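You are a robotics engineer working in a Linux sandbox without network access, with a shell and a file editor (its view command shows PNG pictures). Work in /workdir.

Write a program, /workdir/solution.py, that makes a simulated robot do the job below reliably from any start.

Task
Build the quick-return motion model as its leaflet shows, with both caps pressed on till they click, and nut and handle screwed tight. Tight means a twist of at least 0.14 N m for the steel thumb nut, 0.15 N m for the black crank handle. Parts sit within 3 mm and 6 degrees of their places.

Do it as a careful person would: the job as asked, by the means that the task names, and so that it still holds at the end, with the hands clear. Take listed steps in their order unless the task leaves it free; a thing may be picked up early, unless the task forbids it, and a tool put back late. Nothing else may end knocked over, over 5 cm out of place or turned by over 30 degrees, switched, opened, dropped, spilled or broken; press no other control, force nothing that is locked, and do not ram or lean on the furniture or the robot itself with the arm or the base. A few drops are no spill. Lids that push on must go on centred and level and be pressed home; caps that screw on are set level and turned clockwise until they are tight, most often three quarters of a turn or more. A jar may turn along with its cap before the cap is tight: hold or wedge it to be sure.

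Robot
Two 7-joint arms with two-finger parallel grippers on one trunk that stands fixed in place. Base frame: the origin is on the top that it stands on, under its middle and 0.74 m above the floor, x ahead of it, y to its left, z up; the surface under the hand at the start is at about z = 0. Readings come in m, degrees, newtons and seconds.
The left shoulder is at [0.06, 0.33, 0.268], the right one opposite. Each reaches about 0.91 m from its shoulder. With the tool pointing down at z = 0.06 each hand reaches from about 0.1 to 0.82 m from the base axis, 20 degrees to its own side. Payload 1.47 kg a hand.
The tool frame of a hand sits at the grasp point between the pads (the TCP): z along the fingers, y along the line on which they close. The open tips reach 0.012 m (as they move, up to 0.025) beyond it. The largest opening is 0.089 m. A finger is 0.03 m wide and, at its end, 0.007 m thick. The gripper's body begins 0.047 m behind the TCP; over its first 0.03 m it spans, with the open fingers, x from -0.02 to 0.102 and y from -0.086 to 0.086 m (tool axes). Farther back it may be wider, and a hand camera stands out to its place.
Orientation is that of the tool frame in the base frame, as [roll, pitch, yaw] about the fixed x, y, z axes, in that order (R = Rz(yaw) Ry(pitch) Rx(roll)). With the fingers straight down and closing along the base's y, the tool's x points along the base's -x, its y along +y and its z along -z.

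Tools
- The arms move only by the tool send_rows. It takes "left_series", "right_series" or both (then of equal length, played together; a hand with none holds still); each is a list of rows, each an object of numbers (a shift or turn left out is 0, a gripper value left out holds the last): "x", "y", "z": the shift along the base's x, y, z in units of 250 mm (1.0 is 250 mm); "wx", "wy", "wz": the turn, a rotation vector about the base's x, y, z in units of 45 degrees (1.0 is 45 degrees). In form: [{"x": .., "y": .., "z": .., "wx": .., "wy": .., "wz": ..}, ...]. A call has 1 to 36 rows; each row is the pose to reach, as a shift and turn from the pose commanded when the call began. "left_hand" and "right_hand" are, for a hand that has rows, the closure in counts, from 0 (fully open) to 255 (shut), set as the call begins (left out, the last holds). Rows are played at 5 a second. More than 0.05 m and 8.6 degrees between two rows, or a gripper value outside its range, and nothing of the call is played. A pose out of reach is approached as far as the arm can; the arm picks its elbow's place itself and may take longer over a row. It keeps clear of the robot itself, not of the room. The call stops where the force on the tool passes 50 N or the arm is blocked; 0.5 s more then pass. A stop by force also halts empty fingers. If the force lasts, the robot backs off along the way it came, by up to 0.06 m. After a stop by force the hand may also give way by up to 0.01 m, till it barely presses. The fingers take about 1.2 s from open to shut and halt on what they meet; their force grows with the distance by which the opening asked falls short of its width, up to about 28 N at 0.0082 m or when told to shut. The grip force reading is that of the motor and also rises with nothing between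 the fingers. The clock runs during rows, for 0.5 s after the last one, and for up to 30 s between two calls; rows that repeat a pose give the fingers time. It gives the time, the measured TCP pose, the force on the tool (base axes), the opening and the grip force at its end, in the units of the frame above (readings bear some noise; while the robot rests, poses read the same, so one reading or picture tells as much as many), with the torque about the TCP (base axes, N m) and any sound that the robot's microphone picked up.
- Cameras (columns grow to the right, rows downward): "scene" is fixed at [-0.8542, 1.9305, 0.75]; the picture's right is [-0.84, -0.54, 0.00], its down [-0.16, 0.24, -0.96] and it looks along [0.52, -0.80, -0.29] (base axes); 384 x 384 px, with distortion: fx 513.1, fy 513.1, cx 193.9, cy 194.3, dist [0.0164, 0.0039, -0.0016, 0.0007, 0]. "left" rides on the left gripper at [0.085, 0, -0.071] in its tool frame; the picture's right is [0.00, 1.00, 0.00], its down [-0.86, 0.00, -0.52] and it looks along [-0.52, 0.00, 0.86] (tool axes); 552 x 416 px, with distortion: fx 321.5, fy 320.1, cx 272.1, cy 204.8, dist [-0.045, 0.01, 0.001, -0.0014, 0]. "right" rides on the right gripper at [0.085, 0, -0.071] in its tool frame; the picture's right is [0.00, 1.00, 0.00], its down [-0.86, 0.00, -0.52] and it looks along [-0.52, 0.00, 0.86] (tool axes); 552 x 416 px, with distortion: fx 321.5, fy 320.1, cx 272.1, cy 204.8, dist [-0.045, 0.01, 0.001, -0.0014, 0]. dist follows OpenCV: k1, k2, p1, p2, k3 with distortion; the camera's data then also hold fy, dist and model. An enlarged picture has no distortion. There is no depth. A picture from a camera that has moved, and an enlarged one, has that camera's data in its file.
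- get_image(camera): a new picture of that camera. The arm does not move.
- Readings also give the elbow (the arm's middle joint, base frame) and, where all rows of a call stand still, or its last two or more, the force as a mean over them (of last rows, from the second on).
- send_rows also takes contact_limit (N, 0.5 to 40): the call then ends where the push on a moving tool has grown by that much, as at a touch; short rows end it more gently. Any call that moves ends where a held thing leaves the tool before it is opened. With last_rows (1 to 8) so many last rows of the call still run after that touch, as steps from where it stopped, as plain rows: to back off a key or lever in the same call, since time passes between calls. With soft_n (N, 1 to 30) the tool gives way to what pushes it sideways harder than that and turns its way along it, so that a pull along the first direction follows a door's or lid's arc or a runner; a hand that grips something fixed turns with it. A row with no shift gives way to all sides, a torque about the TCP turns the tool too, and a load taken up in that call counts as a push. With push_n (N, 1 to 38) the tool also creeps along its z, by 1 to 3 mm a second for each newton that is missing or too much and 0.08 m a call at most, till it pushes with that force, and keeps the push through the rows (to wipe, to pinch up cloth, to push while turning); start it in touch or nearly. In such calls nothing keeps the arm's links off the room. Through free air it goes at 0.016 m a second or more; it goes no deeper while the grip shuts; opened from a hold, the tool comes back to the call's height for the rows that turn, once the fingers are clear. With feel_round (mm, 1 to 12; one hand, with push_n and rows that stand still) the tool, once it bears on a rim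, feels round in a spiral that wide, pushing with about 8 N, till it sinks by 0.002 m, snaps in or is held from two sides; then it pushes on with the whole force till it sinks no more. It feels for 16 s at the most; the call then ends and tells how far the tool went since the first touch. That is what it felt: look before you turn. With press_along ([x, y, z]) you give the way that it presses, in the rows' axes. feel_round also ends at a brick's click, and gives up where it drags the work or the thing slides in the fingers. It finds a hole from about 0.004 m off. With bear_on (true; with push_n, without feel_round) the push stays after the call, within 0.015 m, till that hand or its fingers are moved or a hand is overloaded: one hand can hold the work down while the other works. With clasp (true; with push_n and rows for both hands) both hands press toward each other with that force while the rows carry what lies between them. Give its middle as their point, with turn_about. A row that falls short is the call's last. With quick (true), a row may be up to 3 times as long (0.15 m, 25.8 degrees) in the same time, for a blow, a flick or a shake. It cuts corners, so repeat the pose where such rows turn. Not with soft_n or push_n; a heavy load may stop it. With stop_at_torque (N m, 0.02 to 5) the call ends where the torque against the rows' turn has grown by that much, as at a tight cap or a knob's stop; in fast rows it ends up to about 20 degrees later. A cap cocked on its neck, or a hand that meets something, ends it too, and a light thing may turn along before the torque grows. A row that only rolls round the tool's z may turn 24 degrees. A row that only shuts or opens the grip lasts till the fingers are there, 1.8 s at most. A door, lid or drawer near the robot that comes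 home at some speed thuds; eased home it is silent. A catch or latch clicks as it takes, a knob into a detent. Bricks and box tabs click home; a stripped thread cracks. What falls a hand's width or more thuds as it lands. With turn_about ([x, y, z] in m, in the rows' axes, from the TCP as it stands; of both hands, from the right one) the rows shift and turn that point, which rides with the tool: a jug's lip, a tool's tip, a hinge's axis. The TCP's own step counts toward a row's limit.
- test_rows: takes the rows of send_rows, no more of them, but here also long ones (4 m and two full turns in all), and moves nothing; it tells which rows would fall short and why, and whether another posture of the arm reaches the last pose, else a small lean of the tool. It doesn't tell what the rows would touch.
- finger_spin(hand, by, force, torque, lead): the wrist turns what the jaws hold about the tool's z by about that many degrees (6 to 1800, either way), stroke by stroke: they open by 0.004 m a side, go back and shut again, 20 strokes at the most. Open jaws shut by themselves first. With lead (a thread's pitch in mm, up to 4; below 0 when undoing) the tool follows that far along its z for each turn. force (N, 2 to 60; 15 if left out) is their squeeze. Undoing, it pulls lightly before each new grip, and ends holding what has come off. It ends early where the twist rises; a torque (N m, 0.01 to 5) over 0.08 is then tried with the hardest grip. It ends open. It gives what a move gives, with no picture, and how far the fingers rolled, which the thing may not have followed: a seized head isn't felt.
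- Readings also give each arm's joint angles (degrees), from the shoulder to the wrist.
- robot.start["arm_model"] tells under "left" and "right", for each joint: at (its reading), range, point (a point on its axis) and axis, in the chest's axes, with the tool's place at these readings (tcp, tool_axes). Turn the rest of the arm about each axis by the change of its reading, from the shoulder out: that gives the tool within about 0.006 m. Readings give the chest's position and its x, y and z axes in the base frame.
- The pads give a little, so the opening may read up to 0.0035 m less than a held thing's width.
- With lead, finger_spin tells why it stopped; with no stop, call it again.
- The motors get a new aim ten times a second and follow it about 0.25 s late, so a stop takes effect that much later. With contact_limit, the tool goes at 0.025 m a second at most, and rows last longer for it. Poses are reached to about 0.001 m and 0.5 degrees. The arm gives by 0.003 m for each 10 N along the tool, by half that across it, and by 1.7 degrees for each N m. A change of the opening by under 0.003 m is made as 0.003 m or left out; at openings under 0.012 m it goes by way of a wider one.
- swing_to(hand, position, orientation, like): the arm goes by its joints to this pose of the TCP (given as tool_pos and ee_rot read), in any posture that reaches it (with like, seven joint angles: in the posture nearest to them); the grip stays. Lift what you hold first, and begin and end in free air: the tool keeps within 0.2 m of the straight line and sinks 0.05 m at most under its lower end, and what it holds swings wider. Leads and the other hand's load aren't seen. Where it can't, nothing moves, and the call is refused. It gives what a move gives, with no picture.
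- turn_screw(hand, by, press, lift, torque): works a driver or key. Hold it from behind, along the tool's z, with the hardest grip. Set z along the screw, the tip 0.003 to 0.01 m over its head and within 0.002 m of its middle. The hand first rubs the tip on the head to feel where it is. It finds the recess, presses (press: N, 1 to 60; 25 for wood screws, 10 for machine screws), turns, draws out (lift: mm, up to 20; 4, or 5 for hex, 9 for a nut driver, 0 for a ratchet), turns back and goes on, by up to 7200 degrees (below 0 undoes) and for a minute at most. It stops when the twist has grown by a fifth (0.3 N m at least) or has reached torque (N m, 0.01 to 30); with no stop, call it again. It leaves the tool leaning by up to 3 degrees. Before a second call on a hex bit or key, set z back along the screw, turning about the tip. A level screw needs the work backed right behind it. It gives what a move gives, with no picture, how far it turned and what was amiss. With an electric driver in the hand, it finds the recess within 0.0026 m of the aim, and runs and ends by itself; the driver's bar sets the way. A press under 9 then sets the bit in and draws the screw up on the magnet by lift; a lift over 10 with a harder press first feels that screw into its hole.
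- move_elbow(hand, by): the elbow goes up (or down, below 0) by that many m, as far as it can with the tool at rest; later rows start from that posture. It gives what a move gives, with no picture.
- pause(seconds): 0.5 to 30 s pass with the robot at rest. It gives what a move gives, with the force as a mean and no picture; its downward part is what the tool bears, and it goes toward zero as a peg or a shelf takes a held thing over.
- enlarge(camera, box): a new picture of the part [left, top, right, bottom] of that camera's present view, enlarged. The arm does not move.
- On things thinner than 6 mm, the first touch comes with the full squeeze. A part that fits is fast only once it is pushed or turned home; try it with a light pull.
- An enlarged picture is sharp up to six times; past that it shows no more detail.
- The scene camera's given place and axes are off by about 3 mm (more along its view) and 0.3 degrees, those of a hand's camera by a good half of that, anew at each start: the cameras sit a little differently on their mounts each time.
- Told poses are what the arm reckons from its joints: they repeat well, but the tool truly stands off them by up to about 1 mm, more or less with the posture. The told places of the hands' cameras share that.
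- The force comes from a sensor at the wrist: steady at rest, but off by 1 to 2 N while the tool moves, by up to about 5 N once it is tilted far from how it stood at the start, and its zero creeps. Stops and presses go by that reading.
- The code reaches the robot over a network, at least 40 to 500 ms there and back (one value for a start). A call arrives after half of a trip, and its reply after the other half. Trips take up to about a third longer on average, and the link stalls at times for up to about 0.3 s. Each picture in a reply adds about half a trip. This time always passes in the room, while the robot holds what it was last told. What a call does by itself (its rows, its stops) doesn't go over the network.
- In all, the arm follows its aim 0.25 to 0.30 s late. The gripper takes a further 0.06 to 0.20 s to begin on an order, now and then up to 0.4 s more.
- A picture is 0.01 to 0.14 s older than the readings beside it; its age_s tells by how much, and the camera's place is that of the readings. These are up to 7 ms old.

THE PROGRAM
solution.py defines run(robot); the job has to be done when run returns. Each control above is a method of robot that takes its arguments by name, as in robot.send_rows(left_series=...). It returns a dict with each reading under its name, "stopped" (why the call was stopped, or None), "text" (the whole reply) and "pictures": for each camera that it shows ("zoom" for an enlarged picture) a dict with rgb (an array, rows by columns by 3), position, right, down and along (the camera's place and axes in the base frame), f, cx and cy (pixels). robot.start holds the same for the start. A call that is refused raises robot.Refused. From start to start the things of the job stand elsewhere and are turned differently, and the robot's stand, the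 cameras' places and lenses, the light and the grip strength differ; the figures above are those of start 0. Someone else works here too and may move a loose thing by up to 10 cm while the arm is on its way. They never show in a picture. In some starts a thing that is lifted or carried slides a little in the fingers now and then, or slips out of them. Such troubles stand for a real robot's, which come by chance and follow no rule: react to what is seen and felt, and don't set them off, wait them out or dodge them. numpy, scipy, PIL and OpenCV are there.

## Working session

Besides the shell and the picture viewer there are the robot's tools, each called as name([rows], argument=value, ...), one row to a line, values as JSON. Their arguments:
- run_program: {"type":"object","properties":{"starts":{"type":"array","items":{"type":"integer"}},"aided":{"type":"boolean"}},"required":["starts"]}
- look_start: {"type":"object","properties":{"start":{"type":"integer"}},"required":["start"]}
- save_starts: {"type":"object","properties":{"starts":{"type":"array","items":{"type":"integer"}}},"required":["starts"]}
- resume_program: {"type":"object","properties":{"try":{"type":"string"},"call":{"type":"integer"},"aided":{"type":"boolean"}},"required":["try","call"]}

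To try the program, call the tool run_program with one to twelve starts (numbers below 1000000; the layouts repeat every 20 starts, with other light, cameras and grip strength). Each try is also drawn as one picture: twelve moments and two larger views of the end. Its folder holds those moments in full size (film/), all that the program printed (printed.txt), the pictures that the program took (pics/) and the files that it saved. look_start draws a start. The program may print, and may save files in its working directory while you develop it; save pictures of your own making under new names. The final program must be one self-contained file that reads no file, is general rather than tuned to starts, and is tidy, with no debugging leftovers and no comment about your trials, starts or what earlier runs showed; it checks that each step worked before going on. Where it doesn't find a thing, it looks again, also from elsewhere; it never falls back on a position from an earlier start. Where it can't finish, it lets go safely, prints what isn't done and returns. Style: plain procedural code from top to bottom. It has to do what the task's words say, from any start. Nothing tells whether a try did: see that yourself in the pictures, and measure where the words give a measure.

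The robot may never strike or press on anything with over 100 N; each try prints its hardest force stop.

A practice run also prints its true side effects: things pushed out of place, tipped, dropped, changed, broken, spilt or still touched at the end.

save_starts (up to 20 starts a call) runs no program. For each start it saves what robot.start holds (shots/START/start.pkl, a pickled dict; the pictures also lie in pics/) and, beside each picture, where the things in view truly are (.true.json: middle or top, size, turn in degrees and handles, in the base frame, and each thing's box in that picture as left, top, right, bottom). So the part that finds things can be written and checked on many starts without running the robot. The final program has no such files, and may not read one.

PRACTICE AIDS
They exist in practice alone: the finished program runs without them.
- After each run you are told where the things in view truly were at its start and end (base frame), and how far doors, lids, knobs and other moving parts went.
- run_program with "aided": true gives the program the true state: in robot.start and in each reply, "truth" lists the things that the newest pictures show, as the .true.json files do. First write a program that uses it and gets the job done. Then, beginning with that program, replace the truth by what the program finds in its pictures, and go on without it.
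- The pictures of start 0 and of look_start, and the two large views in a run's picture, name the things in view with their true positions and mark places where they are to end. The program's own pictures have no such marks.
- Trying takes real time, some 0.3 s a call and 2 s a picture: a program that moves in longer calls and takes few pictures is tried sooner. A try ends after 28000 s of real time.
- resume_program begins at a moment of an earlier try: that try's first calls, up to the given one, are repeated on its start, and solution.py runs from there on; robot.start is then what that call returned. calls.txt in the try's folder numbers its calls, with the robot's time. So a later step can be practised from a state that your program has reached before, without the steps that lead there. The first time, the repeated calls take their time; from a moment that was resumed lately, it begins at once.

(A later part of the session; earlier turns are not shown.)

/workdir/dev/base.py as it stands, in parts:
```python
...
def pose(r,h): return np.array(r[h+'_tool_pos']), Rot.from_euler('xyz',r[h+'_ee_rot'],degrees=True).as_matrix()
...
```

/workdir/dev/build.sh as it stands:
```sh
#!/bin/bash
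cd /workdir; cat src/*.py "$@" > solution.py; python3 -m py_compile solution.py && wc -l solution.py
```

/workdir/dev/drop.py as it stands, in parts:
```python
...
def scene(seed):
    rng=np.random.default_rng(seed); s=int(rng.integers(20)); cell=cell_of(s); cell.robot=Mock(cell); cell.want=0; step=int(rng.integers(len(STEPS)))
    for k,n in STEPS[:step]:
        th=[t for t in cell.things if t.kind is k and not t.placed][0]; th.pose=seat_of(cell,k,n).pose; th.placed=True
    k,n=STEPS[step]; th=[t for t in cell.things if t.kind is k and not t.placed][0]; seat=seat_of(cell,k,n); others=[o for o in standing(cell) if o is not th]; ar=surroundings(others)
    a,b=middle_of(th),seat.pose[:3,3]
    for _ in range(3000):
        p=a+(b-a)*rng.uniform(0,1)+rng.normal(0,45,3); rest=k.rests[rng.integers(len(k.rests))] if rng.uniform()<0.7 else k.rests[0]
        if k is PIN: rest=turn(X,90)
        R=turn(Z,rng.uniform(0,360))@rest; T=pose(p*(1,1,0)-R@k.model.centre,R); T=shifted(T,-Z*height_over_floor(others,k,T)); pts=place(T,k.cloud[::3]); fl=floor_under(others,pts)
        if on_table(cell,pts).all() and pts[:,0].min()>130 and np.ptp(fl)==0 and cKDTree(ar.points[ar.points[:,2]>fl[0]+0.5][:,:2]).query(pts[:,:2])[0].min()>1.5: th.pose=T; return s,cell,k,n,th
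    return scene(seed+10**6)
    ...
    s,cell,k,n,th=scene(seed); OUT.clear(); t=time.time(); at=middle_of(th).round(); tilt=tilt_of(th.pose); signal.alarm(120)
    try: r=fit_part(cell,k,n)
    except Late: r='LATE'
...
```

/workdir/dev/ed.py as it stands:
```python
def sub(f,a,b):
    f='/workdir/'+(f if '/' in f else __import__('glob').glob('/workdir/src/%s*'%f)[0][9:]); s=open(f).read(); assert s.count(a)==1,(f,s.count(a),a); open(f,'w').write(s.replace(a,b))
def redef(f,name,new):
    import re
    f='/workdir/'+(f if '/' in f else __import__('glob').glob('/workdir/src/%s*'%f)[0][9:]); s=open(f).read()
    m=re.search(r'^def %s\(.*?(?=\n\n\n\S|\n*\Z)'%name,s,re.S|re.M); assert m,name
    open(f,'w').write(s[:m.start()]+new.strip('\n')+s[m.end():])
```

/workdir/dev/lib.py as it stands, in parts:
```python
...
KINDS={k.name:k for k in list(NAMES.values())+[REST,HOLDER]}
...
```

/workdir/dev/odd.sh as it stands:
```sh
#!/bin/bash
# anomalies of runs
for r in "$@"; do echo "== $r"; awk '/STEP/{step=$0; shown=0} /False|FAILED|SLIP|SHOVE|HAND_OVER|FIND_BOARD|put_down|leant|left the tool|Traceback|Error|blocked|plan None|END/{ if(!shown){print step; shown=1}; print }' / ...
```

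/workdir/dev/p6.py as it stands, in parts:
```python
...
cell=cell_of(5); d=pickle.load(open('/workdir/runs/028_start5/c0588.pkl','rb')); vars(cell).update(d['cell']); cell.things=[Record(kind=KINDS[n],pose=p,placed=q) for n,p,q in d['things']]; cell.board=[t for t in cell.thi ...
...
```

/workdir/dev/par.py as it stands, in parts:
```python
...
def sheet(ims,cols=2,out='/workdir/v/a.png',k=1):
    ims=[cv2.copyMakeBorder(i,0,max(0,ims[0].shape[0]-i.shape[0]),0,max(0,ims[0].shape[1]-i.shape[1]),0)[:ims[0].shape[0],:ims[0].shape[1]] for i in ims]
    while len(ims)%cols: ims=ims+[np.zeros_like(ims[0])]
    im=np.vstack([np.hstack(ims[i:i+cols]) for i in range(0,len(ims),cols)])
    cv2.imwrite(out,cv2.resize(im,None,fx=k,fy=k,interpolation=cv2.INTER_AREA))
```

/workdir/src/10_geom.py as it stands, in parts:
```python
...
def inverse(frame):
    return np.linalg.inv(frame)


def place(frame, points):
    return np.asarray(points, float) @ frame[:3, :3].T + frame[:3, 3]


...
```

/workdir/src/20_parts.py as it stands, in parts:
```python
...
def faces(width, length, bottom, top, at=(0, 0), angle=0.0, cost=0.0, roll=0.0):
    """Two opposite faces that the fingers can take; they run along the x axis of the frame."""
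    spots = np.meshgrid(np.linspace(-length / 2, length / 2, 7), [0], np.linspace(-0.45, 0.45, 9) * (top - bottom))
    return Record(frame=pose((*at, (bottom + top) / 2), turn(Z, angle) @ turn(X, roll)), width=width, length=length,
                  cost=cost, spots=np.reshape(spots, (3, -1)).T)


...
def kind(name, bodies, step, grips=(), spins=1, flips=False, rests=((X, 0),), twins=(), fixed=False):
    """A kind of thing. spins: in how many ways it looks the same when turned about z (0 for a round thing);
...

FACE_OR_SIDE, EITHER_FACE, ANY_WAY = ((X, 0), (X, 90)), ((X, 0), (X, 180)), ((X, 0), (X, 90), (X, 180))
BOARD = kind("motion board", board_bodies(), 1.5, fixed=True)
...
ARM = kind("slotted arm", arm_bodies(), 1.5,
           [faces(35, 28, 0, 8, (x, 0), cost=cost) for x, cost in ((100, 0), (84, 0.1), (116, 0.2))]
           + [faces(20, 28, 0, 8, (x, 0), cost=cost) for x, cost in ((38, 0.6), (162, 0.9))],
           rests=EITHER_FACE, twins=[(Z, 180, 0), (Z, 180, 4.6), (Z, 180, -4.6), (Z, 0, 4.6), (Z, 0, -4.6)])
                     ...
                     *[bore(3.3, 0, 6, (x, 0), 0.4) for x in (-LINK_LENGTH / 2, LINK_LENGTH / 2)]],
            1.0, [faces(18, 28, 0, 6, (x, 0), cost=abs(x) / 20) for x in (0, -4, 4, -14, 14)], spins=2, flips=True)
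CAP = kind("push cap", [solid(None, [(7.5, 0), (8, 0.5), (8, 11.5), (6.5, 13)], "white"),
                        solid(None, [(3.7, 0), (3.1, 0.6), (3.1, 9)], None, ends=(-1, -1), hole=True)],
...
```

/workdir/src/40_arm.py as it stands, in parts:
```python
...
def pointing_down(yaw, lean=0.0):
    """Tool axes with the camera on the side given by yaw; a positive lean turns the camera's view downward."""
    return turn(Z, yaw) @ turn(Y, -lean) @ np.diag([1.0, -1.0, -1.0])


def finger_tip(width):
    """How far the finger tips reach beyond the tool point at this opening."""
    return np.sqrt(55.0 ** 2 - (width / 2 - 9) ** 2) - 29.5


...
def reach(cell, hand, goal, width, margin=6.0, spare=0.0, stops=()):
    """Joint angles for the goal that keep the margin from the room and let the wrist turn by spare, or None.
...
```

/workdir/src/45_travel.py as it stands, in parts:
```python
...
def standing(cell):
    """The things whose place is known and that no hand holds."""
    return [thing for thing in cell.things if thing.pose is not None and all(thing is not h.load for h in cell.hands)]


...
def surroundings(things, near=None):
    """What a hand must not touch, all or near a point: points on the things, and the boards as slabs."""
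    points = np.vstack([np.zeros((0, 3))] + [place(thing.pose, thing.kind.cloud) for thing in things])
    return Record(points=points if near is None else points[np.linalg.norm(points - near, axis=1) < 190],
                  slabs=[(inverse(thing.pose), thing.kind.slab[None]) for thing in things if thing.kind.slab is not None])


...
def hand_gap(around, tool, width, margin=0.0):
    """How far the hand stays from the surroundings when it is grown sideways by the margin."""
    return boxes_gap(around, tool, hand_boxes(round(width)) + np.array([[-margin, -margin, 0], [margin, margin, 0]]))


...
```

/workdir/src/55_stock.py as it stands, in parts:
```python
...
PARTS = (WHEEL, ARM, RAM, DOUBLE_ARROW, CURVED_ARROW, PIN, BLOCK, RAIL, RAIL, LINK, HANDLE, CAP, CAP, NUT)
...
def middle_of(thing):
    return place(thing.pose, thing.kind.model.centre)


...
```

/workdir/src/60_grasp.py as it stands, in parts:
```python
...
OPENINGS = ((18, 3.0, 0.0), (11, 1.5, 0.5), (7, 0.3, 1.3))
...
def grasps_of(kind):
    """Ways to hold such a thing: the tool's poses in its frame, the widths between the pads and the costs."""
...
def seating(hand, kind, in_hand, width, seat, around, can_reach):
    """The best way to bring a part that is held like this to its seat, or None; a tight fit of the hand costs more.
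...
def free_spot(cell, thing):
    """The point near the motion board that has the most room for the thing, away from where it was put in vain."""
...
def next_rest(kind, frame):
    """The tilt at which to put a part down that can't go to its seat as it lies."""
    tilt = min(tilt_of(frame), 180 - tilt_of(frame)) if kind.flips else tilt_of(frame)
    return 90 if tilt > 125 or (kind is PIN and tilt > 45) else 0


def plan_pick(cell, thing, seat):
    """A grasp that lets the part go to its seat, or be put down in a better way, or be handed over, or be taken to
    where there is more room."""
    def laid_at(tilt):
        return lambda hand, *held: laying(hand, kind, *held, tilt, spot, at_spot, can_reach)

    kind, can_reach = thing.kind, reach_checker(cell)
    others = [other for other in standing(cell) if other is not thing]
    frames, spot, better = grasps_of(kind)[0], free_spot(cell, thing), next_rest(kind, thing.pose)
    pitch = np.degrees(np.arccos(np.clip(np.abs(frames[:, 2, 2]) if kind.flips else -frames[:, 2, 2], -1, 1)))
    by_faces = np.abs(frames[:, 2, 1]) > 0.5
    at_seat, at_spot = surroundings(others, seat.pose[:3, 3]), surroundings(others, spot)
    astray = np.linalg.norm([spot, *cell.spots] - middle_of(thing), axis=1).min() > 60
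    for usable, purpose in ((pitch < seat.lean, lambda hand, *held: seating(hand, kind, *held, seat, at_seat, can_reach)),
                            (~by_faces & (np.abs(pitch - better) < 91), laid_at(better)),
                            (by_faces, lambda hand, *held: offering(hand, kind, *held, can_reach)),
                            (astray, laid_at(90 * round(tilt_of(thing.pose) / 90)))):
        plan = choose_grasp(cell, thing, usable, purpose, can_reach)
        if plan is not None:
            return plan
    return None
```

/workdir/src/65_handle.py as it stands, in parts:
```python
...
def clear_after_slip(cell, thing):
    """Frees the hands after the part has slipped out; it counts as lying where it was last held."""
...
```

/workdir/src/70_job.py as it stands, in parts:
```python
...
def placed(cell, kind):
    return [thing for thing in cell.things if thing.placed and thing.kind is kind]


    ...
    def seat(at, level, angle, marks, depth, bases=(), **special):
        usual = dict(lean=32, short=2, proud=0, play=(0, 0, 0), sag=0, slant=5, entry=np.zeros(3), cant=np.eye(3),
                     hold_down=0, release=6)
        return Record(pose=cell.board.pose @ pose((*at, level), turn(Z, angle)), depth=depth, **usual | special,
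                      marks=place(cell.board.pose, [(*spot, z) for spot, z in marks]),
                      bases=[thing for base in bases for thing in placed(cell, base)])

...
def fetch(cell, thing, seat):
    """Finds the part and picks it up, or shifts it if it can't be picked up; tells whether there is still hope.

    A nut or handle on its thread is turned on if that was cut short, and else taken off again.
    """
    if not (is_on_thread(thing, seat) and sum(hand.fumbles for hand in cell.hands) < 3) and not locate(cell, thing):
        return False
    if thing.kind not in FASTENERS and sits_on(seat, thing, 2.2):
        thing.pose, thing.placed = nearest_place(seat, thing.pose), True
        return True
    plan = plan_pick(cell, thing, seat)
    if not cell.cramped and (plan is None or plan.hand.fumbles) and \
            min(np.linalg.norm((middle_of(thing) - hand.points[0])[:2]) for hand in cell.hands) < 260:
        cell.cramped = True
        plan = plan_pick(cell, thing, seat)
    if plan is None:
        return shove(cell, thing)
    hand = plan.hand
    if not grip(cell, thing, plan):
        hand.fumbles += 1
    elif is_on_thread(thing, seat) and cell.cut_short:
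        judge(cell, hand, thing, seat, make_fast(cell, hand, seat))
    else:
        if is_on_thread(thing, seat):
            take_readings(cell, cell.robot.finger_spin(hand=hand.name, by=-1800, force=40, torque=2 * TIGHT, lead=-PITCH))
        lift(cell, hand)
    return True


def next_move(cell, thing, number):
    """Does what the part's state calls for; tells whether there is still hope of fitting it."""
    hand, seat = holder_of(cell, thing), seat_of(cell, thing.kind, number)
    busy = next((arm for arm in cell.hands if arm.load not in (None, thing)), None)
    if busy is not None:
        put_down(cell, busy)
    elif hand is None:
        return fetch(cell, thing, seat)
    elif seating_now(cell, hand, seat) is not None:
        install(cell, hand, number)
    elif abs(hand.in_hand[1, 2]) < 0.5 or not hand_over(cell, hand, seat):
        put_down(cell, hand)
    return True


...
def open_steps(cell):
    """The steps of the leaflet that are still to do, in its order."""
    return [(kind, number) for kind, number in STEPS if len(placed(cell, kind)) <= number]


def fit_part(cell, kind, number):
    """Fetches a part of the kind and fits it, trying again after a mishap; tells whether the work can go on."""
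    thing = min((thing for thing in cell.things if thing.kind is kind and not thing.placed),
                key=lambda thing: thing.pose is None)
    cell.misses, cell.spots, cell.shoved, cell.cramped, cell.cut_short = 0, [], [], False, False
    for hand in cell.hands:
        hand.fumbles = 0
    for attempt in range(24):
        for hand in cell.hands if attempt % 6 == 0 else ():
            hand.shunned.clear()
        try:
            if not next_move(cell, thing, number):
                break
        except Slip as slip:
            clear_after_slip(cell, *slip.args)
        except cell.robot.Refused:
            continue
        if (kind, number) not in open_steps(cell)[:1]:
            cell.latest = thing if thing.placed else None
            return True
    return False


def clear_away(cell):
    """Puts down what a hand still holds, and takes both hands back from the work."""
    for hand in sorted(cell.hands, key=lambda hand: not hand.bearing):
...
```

```bash
cd /workdir && cat > /tmp/e.py <<'EOF'
exec(open('/workdir/dev/ed.py').read())
redef('70','fit_part','''
def fit_part(cell, kind, number):
    """Fetches a part of the kind and fits it, trying again after a mishap; tells whether the work can go on."""
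    thing = min((thing for thing in cell.things if thing.kind is kind and not thing.placed),
                key=lambda thing: thing.pose is None)
    cell.misses, cell.spots, cell.shoved, cell.cramped, cell.cut_short = 0, [], [], False, False
    for hand in cell.hands:
        hand.fumbles = 0
    standstills = 0
    for attempt in range(30):
        for hand in cell.hands if attempt % 6 == 0 or standstills else ():
            hand.shunned.clear()
        try:
            standstills += not next_move(cell, thing, number)
        except Slip as slip:
            clear_after_slip(cell, *slip.args)
        except cell.robot.Refused:
            continue
        if (kind, number) not in open_steps(cell)[:1]:
            cell.latest = thing if thing.placed else None
            return True
        if standstills == 3:
            break
    return False
''')
sub('70','''"""Finds the part and picks it up, or shifts it if it can't be picked up; tells whether there is still hope.''','''"""Finds the part and picks it up, or shifts it if it can't be picked up; tells whether anything could be done.''')
sub('70','''"""Does what the part's state calls for; tells whether there is still hope of fitting it."""''','''"""Does what the part's state calls for; tells whether anything could be done."""''')
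EOF
python3 /tmp/e.py; sed -e 's/p=a+(b-a)\*rng.uniform(0,1)+rng.normal(0,45,3)/p=b+rng.normal(0,45,3)/' -e 's/np.ptp(fl)==0 and/np.ptp(fl)==0 and fl[0]==BOARD_TOP and/' dev/drop.py > dev/drop2.py; (timeout 560 python3 dev/drop2.py 1000 60 > /tmp/a0 2>&1 & timeout 560 python3 dev/drop2.py 2000 60 > /tmp/a1 2>&1; wait); cat /tmp/a0 /tmp/a1 | awk '{print $2}' | sort | uniq -c; cat /tmp/a0 /tmp/a1 | grep -v " ok "
```

```text
      4 FAIL
     62 ok
1007 FAIL False L1 crank wheel t180 [248.   3.  35.] 61s shove False [0. 0. 0.]
1018 FAIL False L17 push cap t180 [ 331. -192.   22.] 114s shove False [0. 0. 0.]
1027 FAIL False L12 crank wheel t180 [381. 109.  35.] 58s shove False [0. 0. 0.]
2032 FAIL False L7 link t0 [ 256. -101.   19.] 38s shove False [0. 0. 0.]
```

```bash
cd /workdir && cat > /tmp/t.py <<'EOF'
import sys; sys.argv=sys.argv[:1]
exec(open('/workdir/dev/drop2.py').read())
ims=[]
for seed in (1018,2032):
    s,cell,k,n,th=scene(seed); c=middle_of(th); im=np.full((600,600,3),255,np.uint8)
    for t in standing(cell):
        P=place(t.pose,t.kind.cloud); P=P[np.argsort(P[:,2])]
        for p in P:
            u,v=300-(p[1]-c[1])*3,300-(p[0]-c[0])*3
            cv2.circle(im,(int(u),int(v)),2,(0,0,255) if t is th else (int(255-4*p[2]),int(200-3*p[2]),0),-1)
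    ims.append(im)
sheet(ims)
EOF
python3 /tmp/t.py
```

```text
(no output)
```

View /workdir/v/a.png

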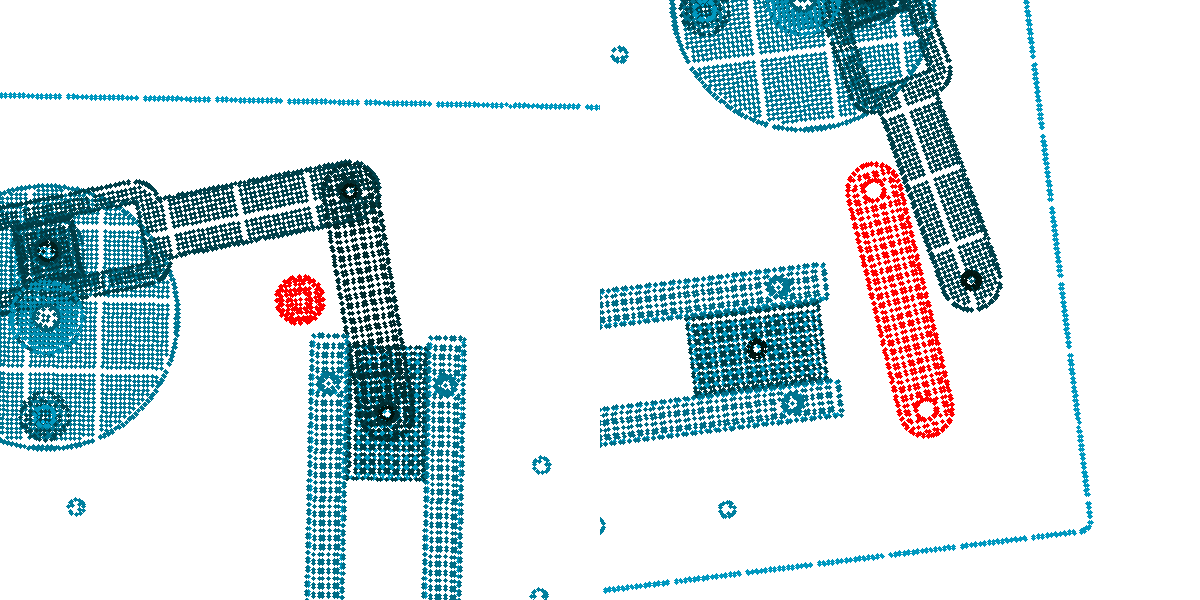

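```bash
cd /workdir && cat > /tmp/e.py <<'EOF'
exec(open('/workdir/dev/ed.py').read())
sub('20','''            1.0, [faces(18, 28, 0, 6, (x, 0), cost=abs(x) / 20) for x in (0, -4, 4, -14, 14)], spins=2, flips=True)''',
'''            1.0, [faces(18, 28, 0, 6, (x, 0), cost=abs(x) / 20) for x in (0, -4, 4, -14, 14)]
            + [faces(18, 16, 0, 6, (x, 0), cost=MAKESHIFT) for x in (-29, 29)], spins=2, flips=True)''')
sub('20','''FACE_OR_SIDE, EITHER_FACE''','''MAKESHIFT = 4.0  # the cost of a grip that only serves to take a part out of a tight place
FACE_OR_SIDE, EITHER_FACE''')
sub('60','''    frames, spot, better = grasps_of(kind)[0], free_spot(cell, thing), next_rest(kind, thing.pose)
''','''    (frames, _, costs), spot, better = grasps_of(kind), free_spot(cell, thing), next_rest(kind, thing.pose)
''')
sub('60','''    for usable, purpose in ((pitch < seat.lean, lambda hand, *held: seating(hand, kind, *held, seat, at_seat, can_reach)),
''','''    direct = (pitch < seat.lean) & (costs < MAKESHIFT)
    for usable, purpose in ((direct, lambda hand, *held: seating(hand, kind, *held, seat, at_seat, can_reach)),
''')
EOF
python3 /tmp/e.py; python3 - <<'EOF'
exec(open('/workdir/dev/lib.py').read())
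for k in set(k.name for k in PARTS): c=grasps_of(KINDS[k])[2]; print(k,len(c),c[c<4].max().round(2),(c>=4).sum())
EOF
python3 dev/drop2.py x 2032
```

```text
thumb nut 5520 1.73 0
timing pin 26784 2.36 0
curved arrow 24280 2.86 0
double arrow 28480 3.86 0
slotted arm 11870 3.26 0
push cap 28288 2.36 0
crank wheel 2424 2.38 0
slide block 7288 2.41 0
crank handle 6120 1.81 0
link 16456 3.04 4656
ram 4928 2.69 0
guide rail 19544 3.31 0
2032 FAIL False L7 link t0 [ 256. -101.   19.] 49s shove False [0. 0. 0.]
```

```bash
cd /workdir && cat > /tmp/t.py <<'EOF'
import sys; sys.argv=sys.argv[:1]
exec(open('/workdir/dev/drop2.py').read())
s,cell,k,n,th=scene(2032); ar=surroundings([o for o in standing(cell) if o is not th],middle_of(th))
for x in (-45,-38,-33,-29,29,33,38,45):
    for yaw in (0,180):
        T=th.pose@pose((x,0,1.5+finger_tip(18)),pointing_down(yaw))
        print(x,yaw,[round(hand_gap(ar,T,18+e,m),1) for e,m,_ in OPENINGS], [reach(cell,h,T,25) is not None for h in cell.hands])
print(place(inverse(th.pose),place(placed(cell,ARM)[0].pose,(205,0,0))))
EOF
python3 /tmp/t.py
```

```text
-45 0 [np.float64(-1.0), np.float64(1.8), np.float64(1.6)] [True, True]
-45 180 [np.float64(-1.0), np.float64(1.8), np.float64(1.6)] [True, True]
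-38 0 [np.float64(-2.8), np.float64(-2.7), np.float64(0.4)] [True, True]
-38 180 [np.float64(-2.8), np.float64(-2.7), np.float64(0.4)] [True, True]
-33 0 [np.float64(-2.8), np.float64(-2.7), np.float64(-0.0)] [True, True]
-33 180 [np.float64(-2.8), np.float64(-2.7), np.float64(-0.0)] [True, True]
-29 0 [np.float64(-2.8), np.float64(-3.0), np.float64(-0.4)] [True, True]
-29 180 [np.float64(-2.8), np.float64(-3.0), np.float64(-0.4)] [True, True]
29 0 [np.float64(-6.5), np.float64(-5.0), np.float64(-3.8)] [True, True]
29 180 [np.float64(-6.5), np.float64(-5.0), np.float64(-3.8)] [True, True]
33 0 [np.float64(-6.5), np.float64(-4.9), np.float64(-3.8)] [True, True]
33 180 [np.float64(-6.5), np.float64(-4.9), np.float64(-3.8)] [True, True]
38 0 [np.float64(-6.5), np.float64(-4.9), np.float64(-3.8)] [True, True]
38 180 [np.float64(-6.5), np.float64(-4.9), np.float64(-3.8)] [True, True]
45 0 [np.float64(-6.4), np.float64(-4.9), np.float64(-3.8)] [True, True]
45 180 [np.float64(-6.4), np.float64(-4.9), np.float64(-3.8)] [True, True]
[  0.8 -24.6  21. ]
```

```bash
cd /workdir && sed -i 's/faces(18, 16, 0, 6, (x, 0), cost=MAKESHIFT) for x in (-29, 29)/faces(18, 10, 0, 6, (x, 0), cost=MAKESHIFT) for x in (-34, 34)/' src/20_parts.py && python3 dev/drop2.py x 2032; (timeout 500 python3 dev/mock.py 1 8 12 > /tmp/a0 2>&1 & timeout 500 python3 dev/mock.py 14 5 2 > /tmp/a1 2>&1; wait); cat /tmp/a0 /tmp/a1; for r in runs/050_*; do echo $r; N=12 W=150 dev/odd.sh $(basename $r) | head -14; done
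```

```text
2032 ok L7 link t0 [ 256. -101.   19.] 10s r7.6+7
1 28s 172 | whe l4.0p30 | pin l0.8 | arm l1.8 | blo l2.7 | rai r2.8+7p90 l2.5 [gap 75 -21 set_fingers [377. -38. 207.] l90 [ 18.  -7.   0. 164. 126.  76. -72.]] | rai r1.5 | ram r0.8 | lin r1.8p15 | cap l0.7 lay 0 r0.8 | cap r1.0 | han l0.4 | nut l0.2 | arr r1.2 | arr r1.5
8 133s 198 | whe l1.2 | pin l0.7 | arm l1.0 | blo l4.6+11 | rai r0.9 | rai l4.1p15 | ram r0.7 | lin r1.7p15 | cap l0.6 lay 0 r1.2 | cap l5.9p165 lay 100 l4.3p90 25 l0.6 21s | han l0.4 | nut l0.3 | arr r0.8 lay 0 r1.0 r1.7 l5.9+11p30 88s | arr r1.8
12 21s 170 | whe l4.0p30 | pin l0.7 | arm l1.6 | blo l2.9 | rai r1.3 | rai l1.2 | ram r0.8 | lin r1.5p15 | cap l0.8 lay 0 r0.8 | cap l1.0 | han l0.6 | nut l0.3 | arr r1.1 | arr l2.0
14 44s 175 | whe l2.7p15 | pin l0.8 | arm l1.0 | blo l2.7 | rai r1.0 | rai r2.4p90 l4.9p150 [gap 82 -16 set_fingers [406. -55. 207.] l90 [ 16.  -6.   0. 163. 128.  75. -72.]] 26s | ram r1.0 | lin r0.8 | cap r1.3 | cap l0.7 | han r1.5 | nut l2.7p30 lay 5 r0.3 | arr r1.3 | arr r1.8
5 20s 165 | whe l0.8 | pin | arm l4.0+11 | blo r4.8+11p30 lay 0 r2.7 | rai r1.0 | rai r1.2 | ram r0.8 | lin r1.4p15 | cap r1.0 | cap l0.7 | han l0.4 | nut l0.6 | arr r2.2 | arr l2.7
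2 29s 177 | whe l0.7 | pin l0.8 | arm l1.6 | blo l4.3+11p15 | rai r1.0 | rai l1.6 | ram r0.7 | lin r1.2p15 | cap r1.5 | cap l4.3p90 lay 25 r0.6 | han l0.6 | nut l2.5p15 lay 0 r0.2 | arr r5.5p30 | arr r1.9
runs/050_start107
== 050_start107
 283 351 STEP ram 0
 304 406 put_down True [ 358.5 -308.8 85.4] lean 40
 570 1029 STEP curved arrow 0
 603 1078 END real 2068 cpu 150 rss 491
runs/050_start115
== 050_start115
 140 226 STEP slotted arm 0
 160 256 . send_rows {} | row 5 (left hand): the held thing left the tool {} at [397.5 393.9 115.1] F [-0.1, -0.3, 0.0] M [0.02, -0.02, -0.01] w 2.3 r
 161 258 CLEAR_AFTER_SLIP None
 582 1198 STEP curved arrow 0
 616 1256 END real 2305 cpu 168 rss 458
runs/050_start117
== 050_start117
 96 145 STEP timing pin 0
 118 209 put_down True [ 456.1 -182.3 53.6] lean 65
 152 274 STEP slotted arm 0
 172 306 . send_rows {} | row 5 (left hand): the held thing left the tool {} at [303.7 347.8 114.7] F [-0.1, -0.5, 0.0] M [0.1, -0.01, 0.0] w 2.3 rot 
 173 308 CLEAR_AFTER_SLIP None
 592 1251 STEP curved arrow 0
 626 1315 END real 2232 cpu 146 rss 477
runs/050_start118
== 050_start118
 441 663 STEP push cap 1
 464 723 put_down True [392.4 245.5 62.3] lean 65
 480 752 TRAVEL FAILED left [368.3 191.5 228.9] -> [358.3 185.4 78.3] lean 65 yaw 36
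 487 765 put_down True [363.6 249.2 60.3] lean 65
 621 1197 STEP curved arrow 0
 654 1251 END real 2374 cpu 238 rss 478
runs/050_start121
== 050_start121
 70 82 inspect link False [ 226. -342.3 22.1] s0.11 err [1. 3.7 1.1] tilt 5/0
 74 90 TRAVEL FAILED right [ 360.8 -351.4 174. ] -> [ 223.5 -294.7 115.2] lean 21 yaw -94
   (x2)
 76 94 inspect link False [ 220.2 -341.6 2.6] s0.13 err [ -4.8 4.4 -18.4] tilt 0/0
 88 106 inspect link False [516.6 115.1 12. ] s0.00 err [291.6 461.1 -9. ] tilt 0/0
 93 111 inspect link False [516.8 85.3 12. ] s0.01 err [291.8 431.3 -9. ] tilt 0/0
 97 118 inspect link False [382.9 163.7 19. ] s0.03 err [157.9 509.7 -2. ] tilt 0/0
 102 123 inspect link False [516.5 134.3 12. ] s0.00 err [291.5 480.3 -9. ] tilt 0/0
 135 152 inspect link False [ 223.8 -342.5 18.6] s0.17 err [-1.2 3.5 -2.4] tilt 3/0
 140 159 inspect link False [398.1 46.1 12.9] s0.09 err [173.1 392.1 -8.1] tilt 0/0
 144 165 inspect link False [395.6 91.5 13.2] s0.13 err [170.6 437.5 -7.8] tilt 0/0
 218 222 inspect link False [ 484.2 -308.5 2.3] s0.06 err [259.2 37.5 -18.7] tilt 0/0
runs/050_start122
== 050_start122
 271 367 STEP ram 0
 283 387 . send_rows {} | row 8 (right hand): the held thing left the tool {} at [ 373.3 -397.7 67.2] F [-0.1, 0.2, -0.5] M [-0.03, -0.01, 0.0] w 5.9 
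 285 390 CLEAR_AFTER_SLIP None
 301 414 . swing_to {'hand': 'right'} | stopped (right hand): the held thing left the tool {} at [ 369.7 -274.3 123.3] F [-0.3, -0.9, -0.2] M [0.08, -
 302 416 CLEAR_AFTER_SLIP None
 306 421 inspect ram False [ 369.6 -274.4 30.1] s0.00 err [ 15.6 117.6 9.1] tilt 0/90
 329 458 TRAVEL FAILED right [ 352.1 -401. 230.6] -> [ 296.3 -270.9 84.7] lean 60 yaw 78
 336 473 put_down True [ 258. -215.7 70.4] lean 60
 416 596 STEP push cap 0
 432 626 TRAVEL FAILED left [330.8 478.2 137.5] -> [ 355.3 -223.6 78. ] lean 65 yaw -1
 439 641 put_down True [ 370. -215.9 88.9] lean 0
 462 685 put_down True [ 359.2 -277.5 60.6] lean 65
runs/050_start126
== 050_start126
 551 1020 STEP curved arrow 0
 584 1072 END real 1979 cpu 136 rss 445
runs/050_start132
== 050_start132
 37 26 TRAVEL FAILED left [343. 558.2 315.8] -> [ 253.5 -272.5 315.8] lean 31 yaw 0
 376 516 STEP push cap 0
 400 559 put_down True [ 369.6 -112.3 87.7] lean 0
 582 1059 STEP curved arrow 0
 617 1112 END real 2170 cpu 186 rss 480
```

```bash
cd /workdir && : > dev/conf.py && dev/build.sh dev/t_log.py && cp src/* bak/src10/ && df -h /workdir | tail -1
```

```text
2776 solution.py
/dev/vda        252G  7.6G   74G  10% /
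```

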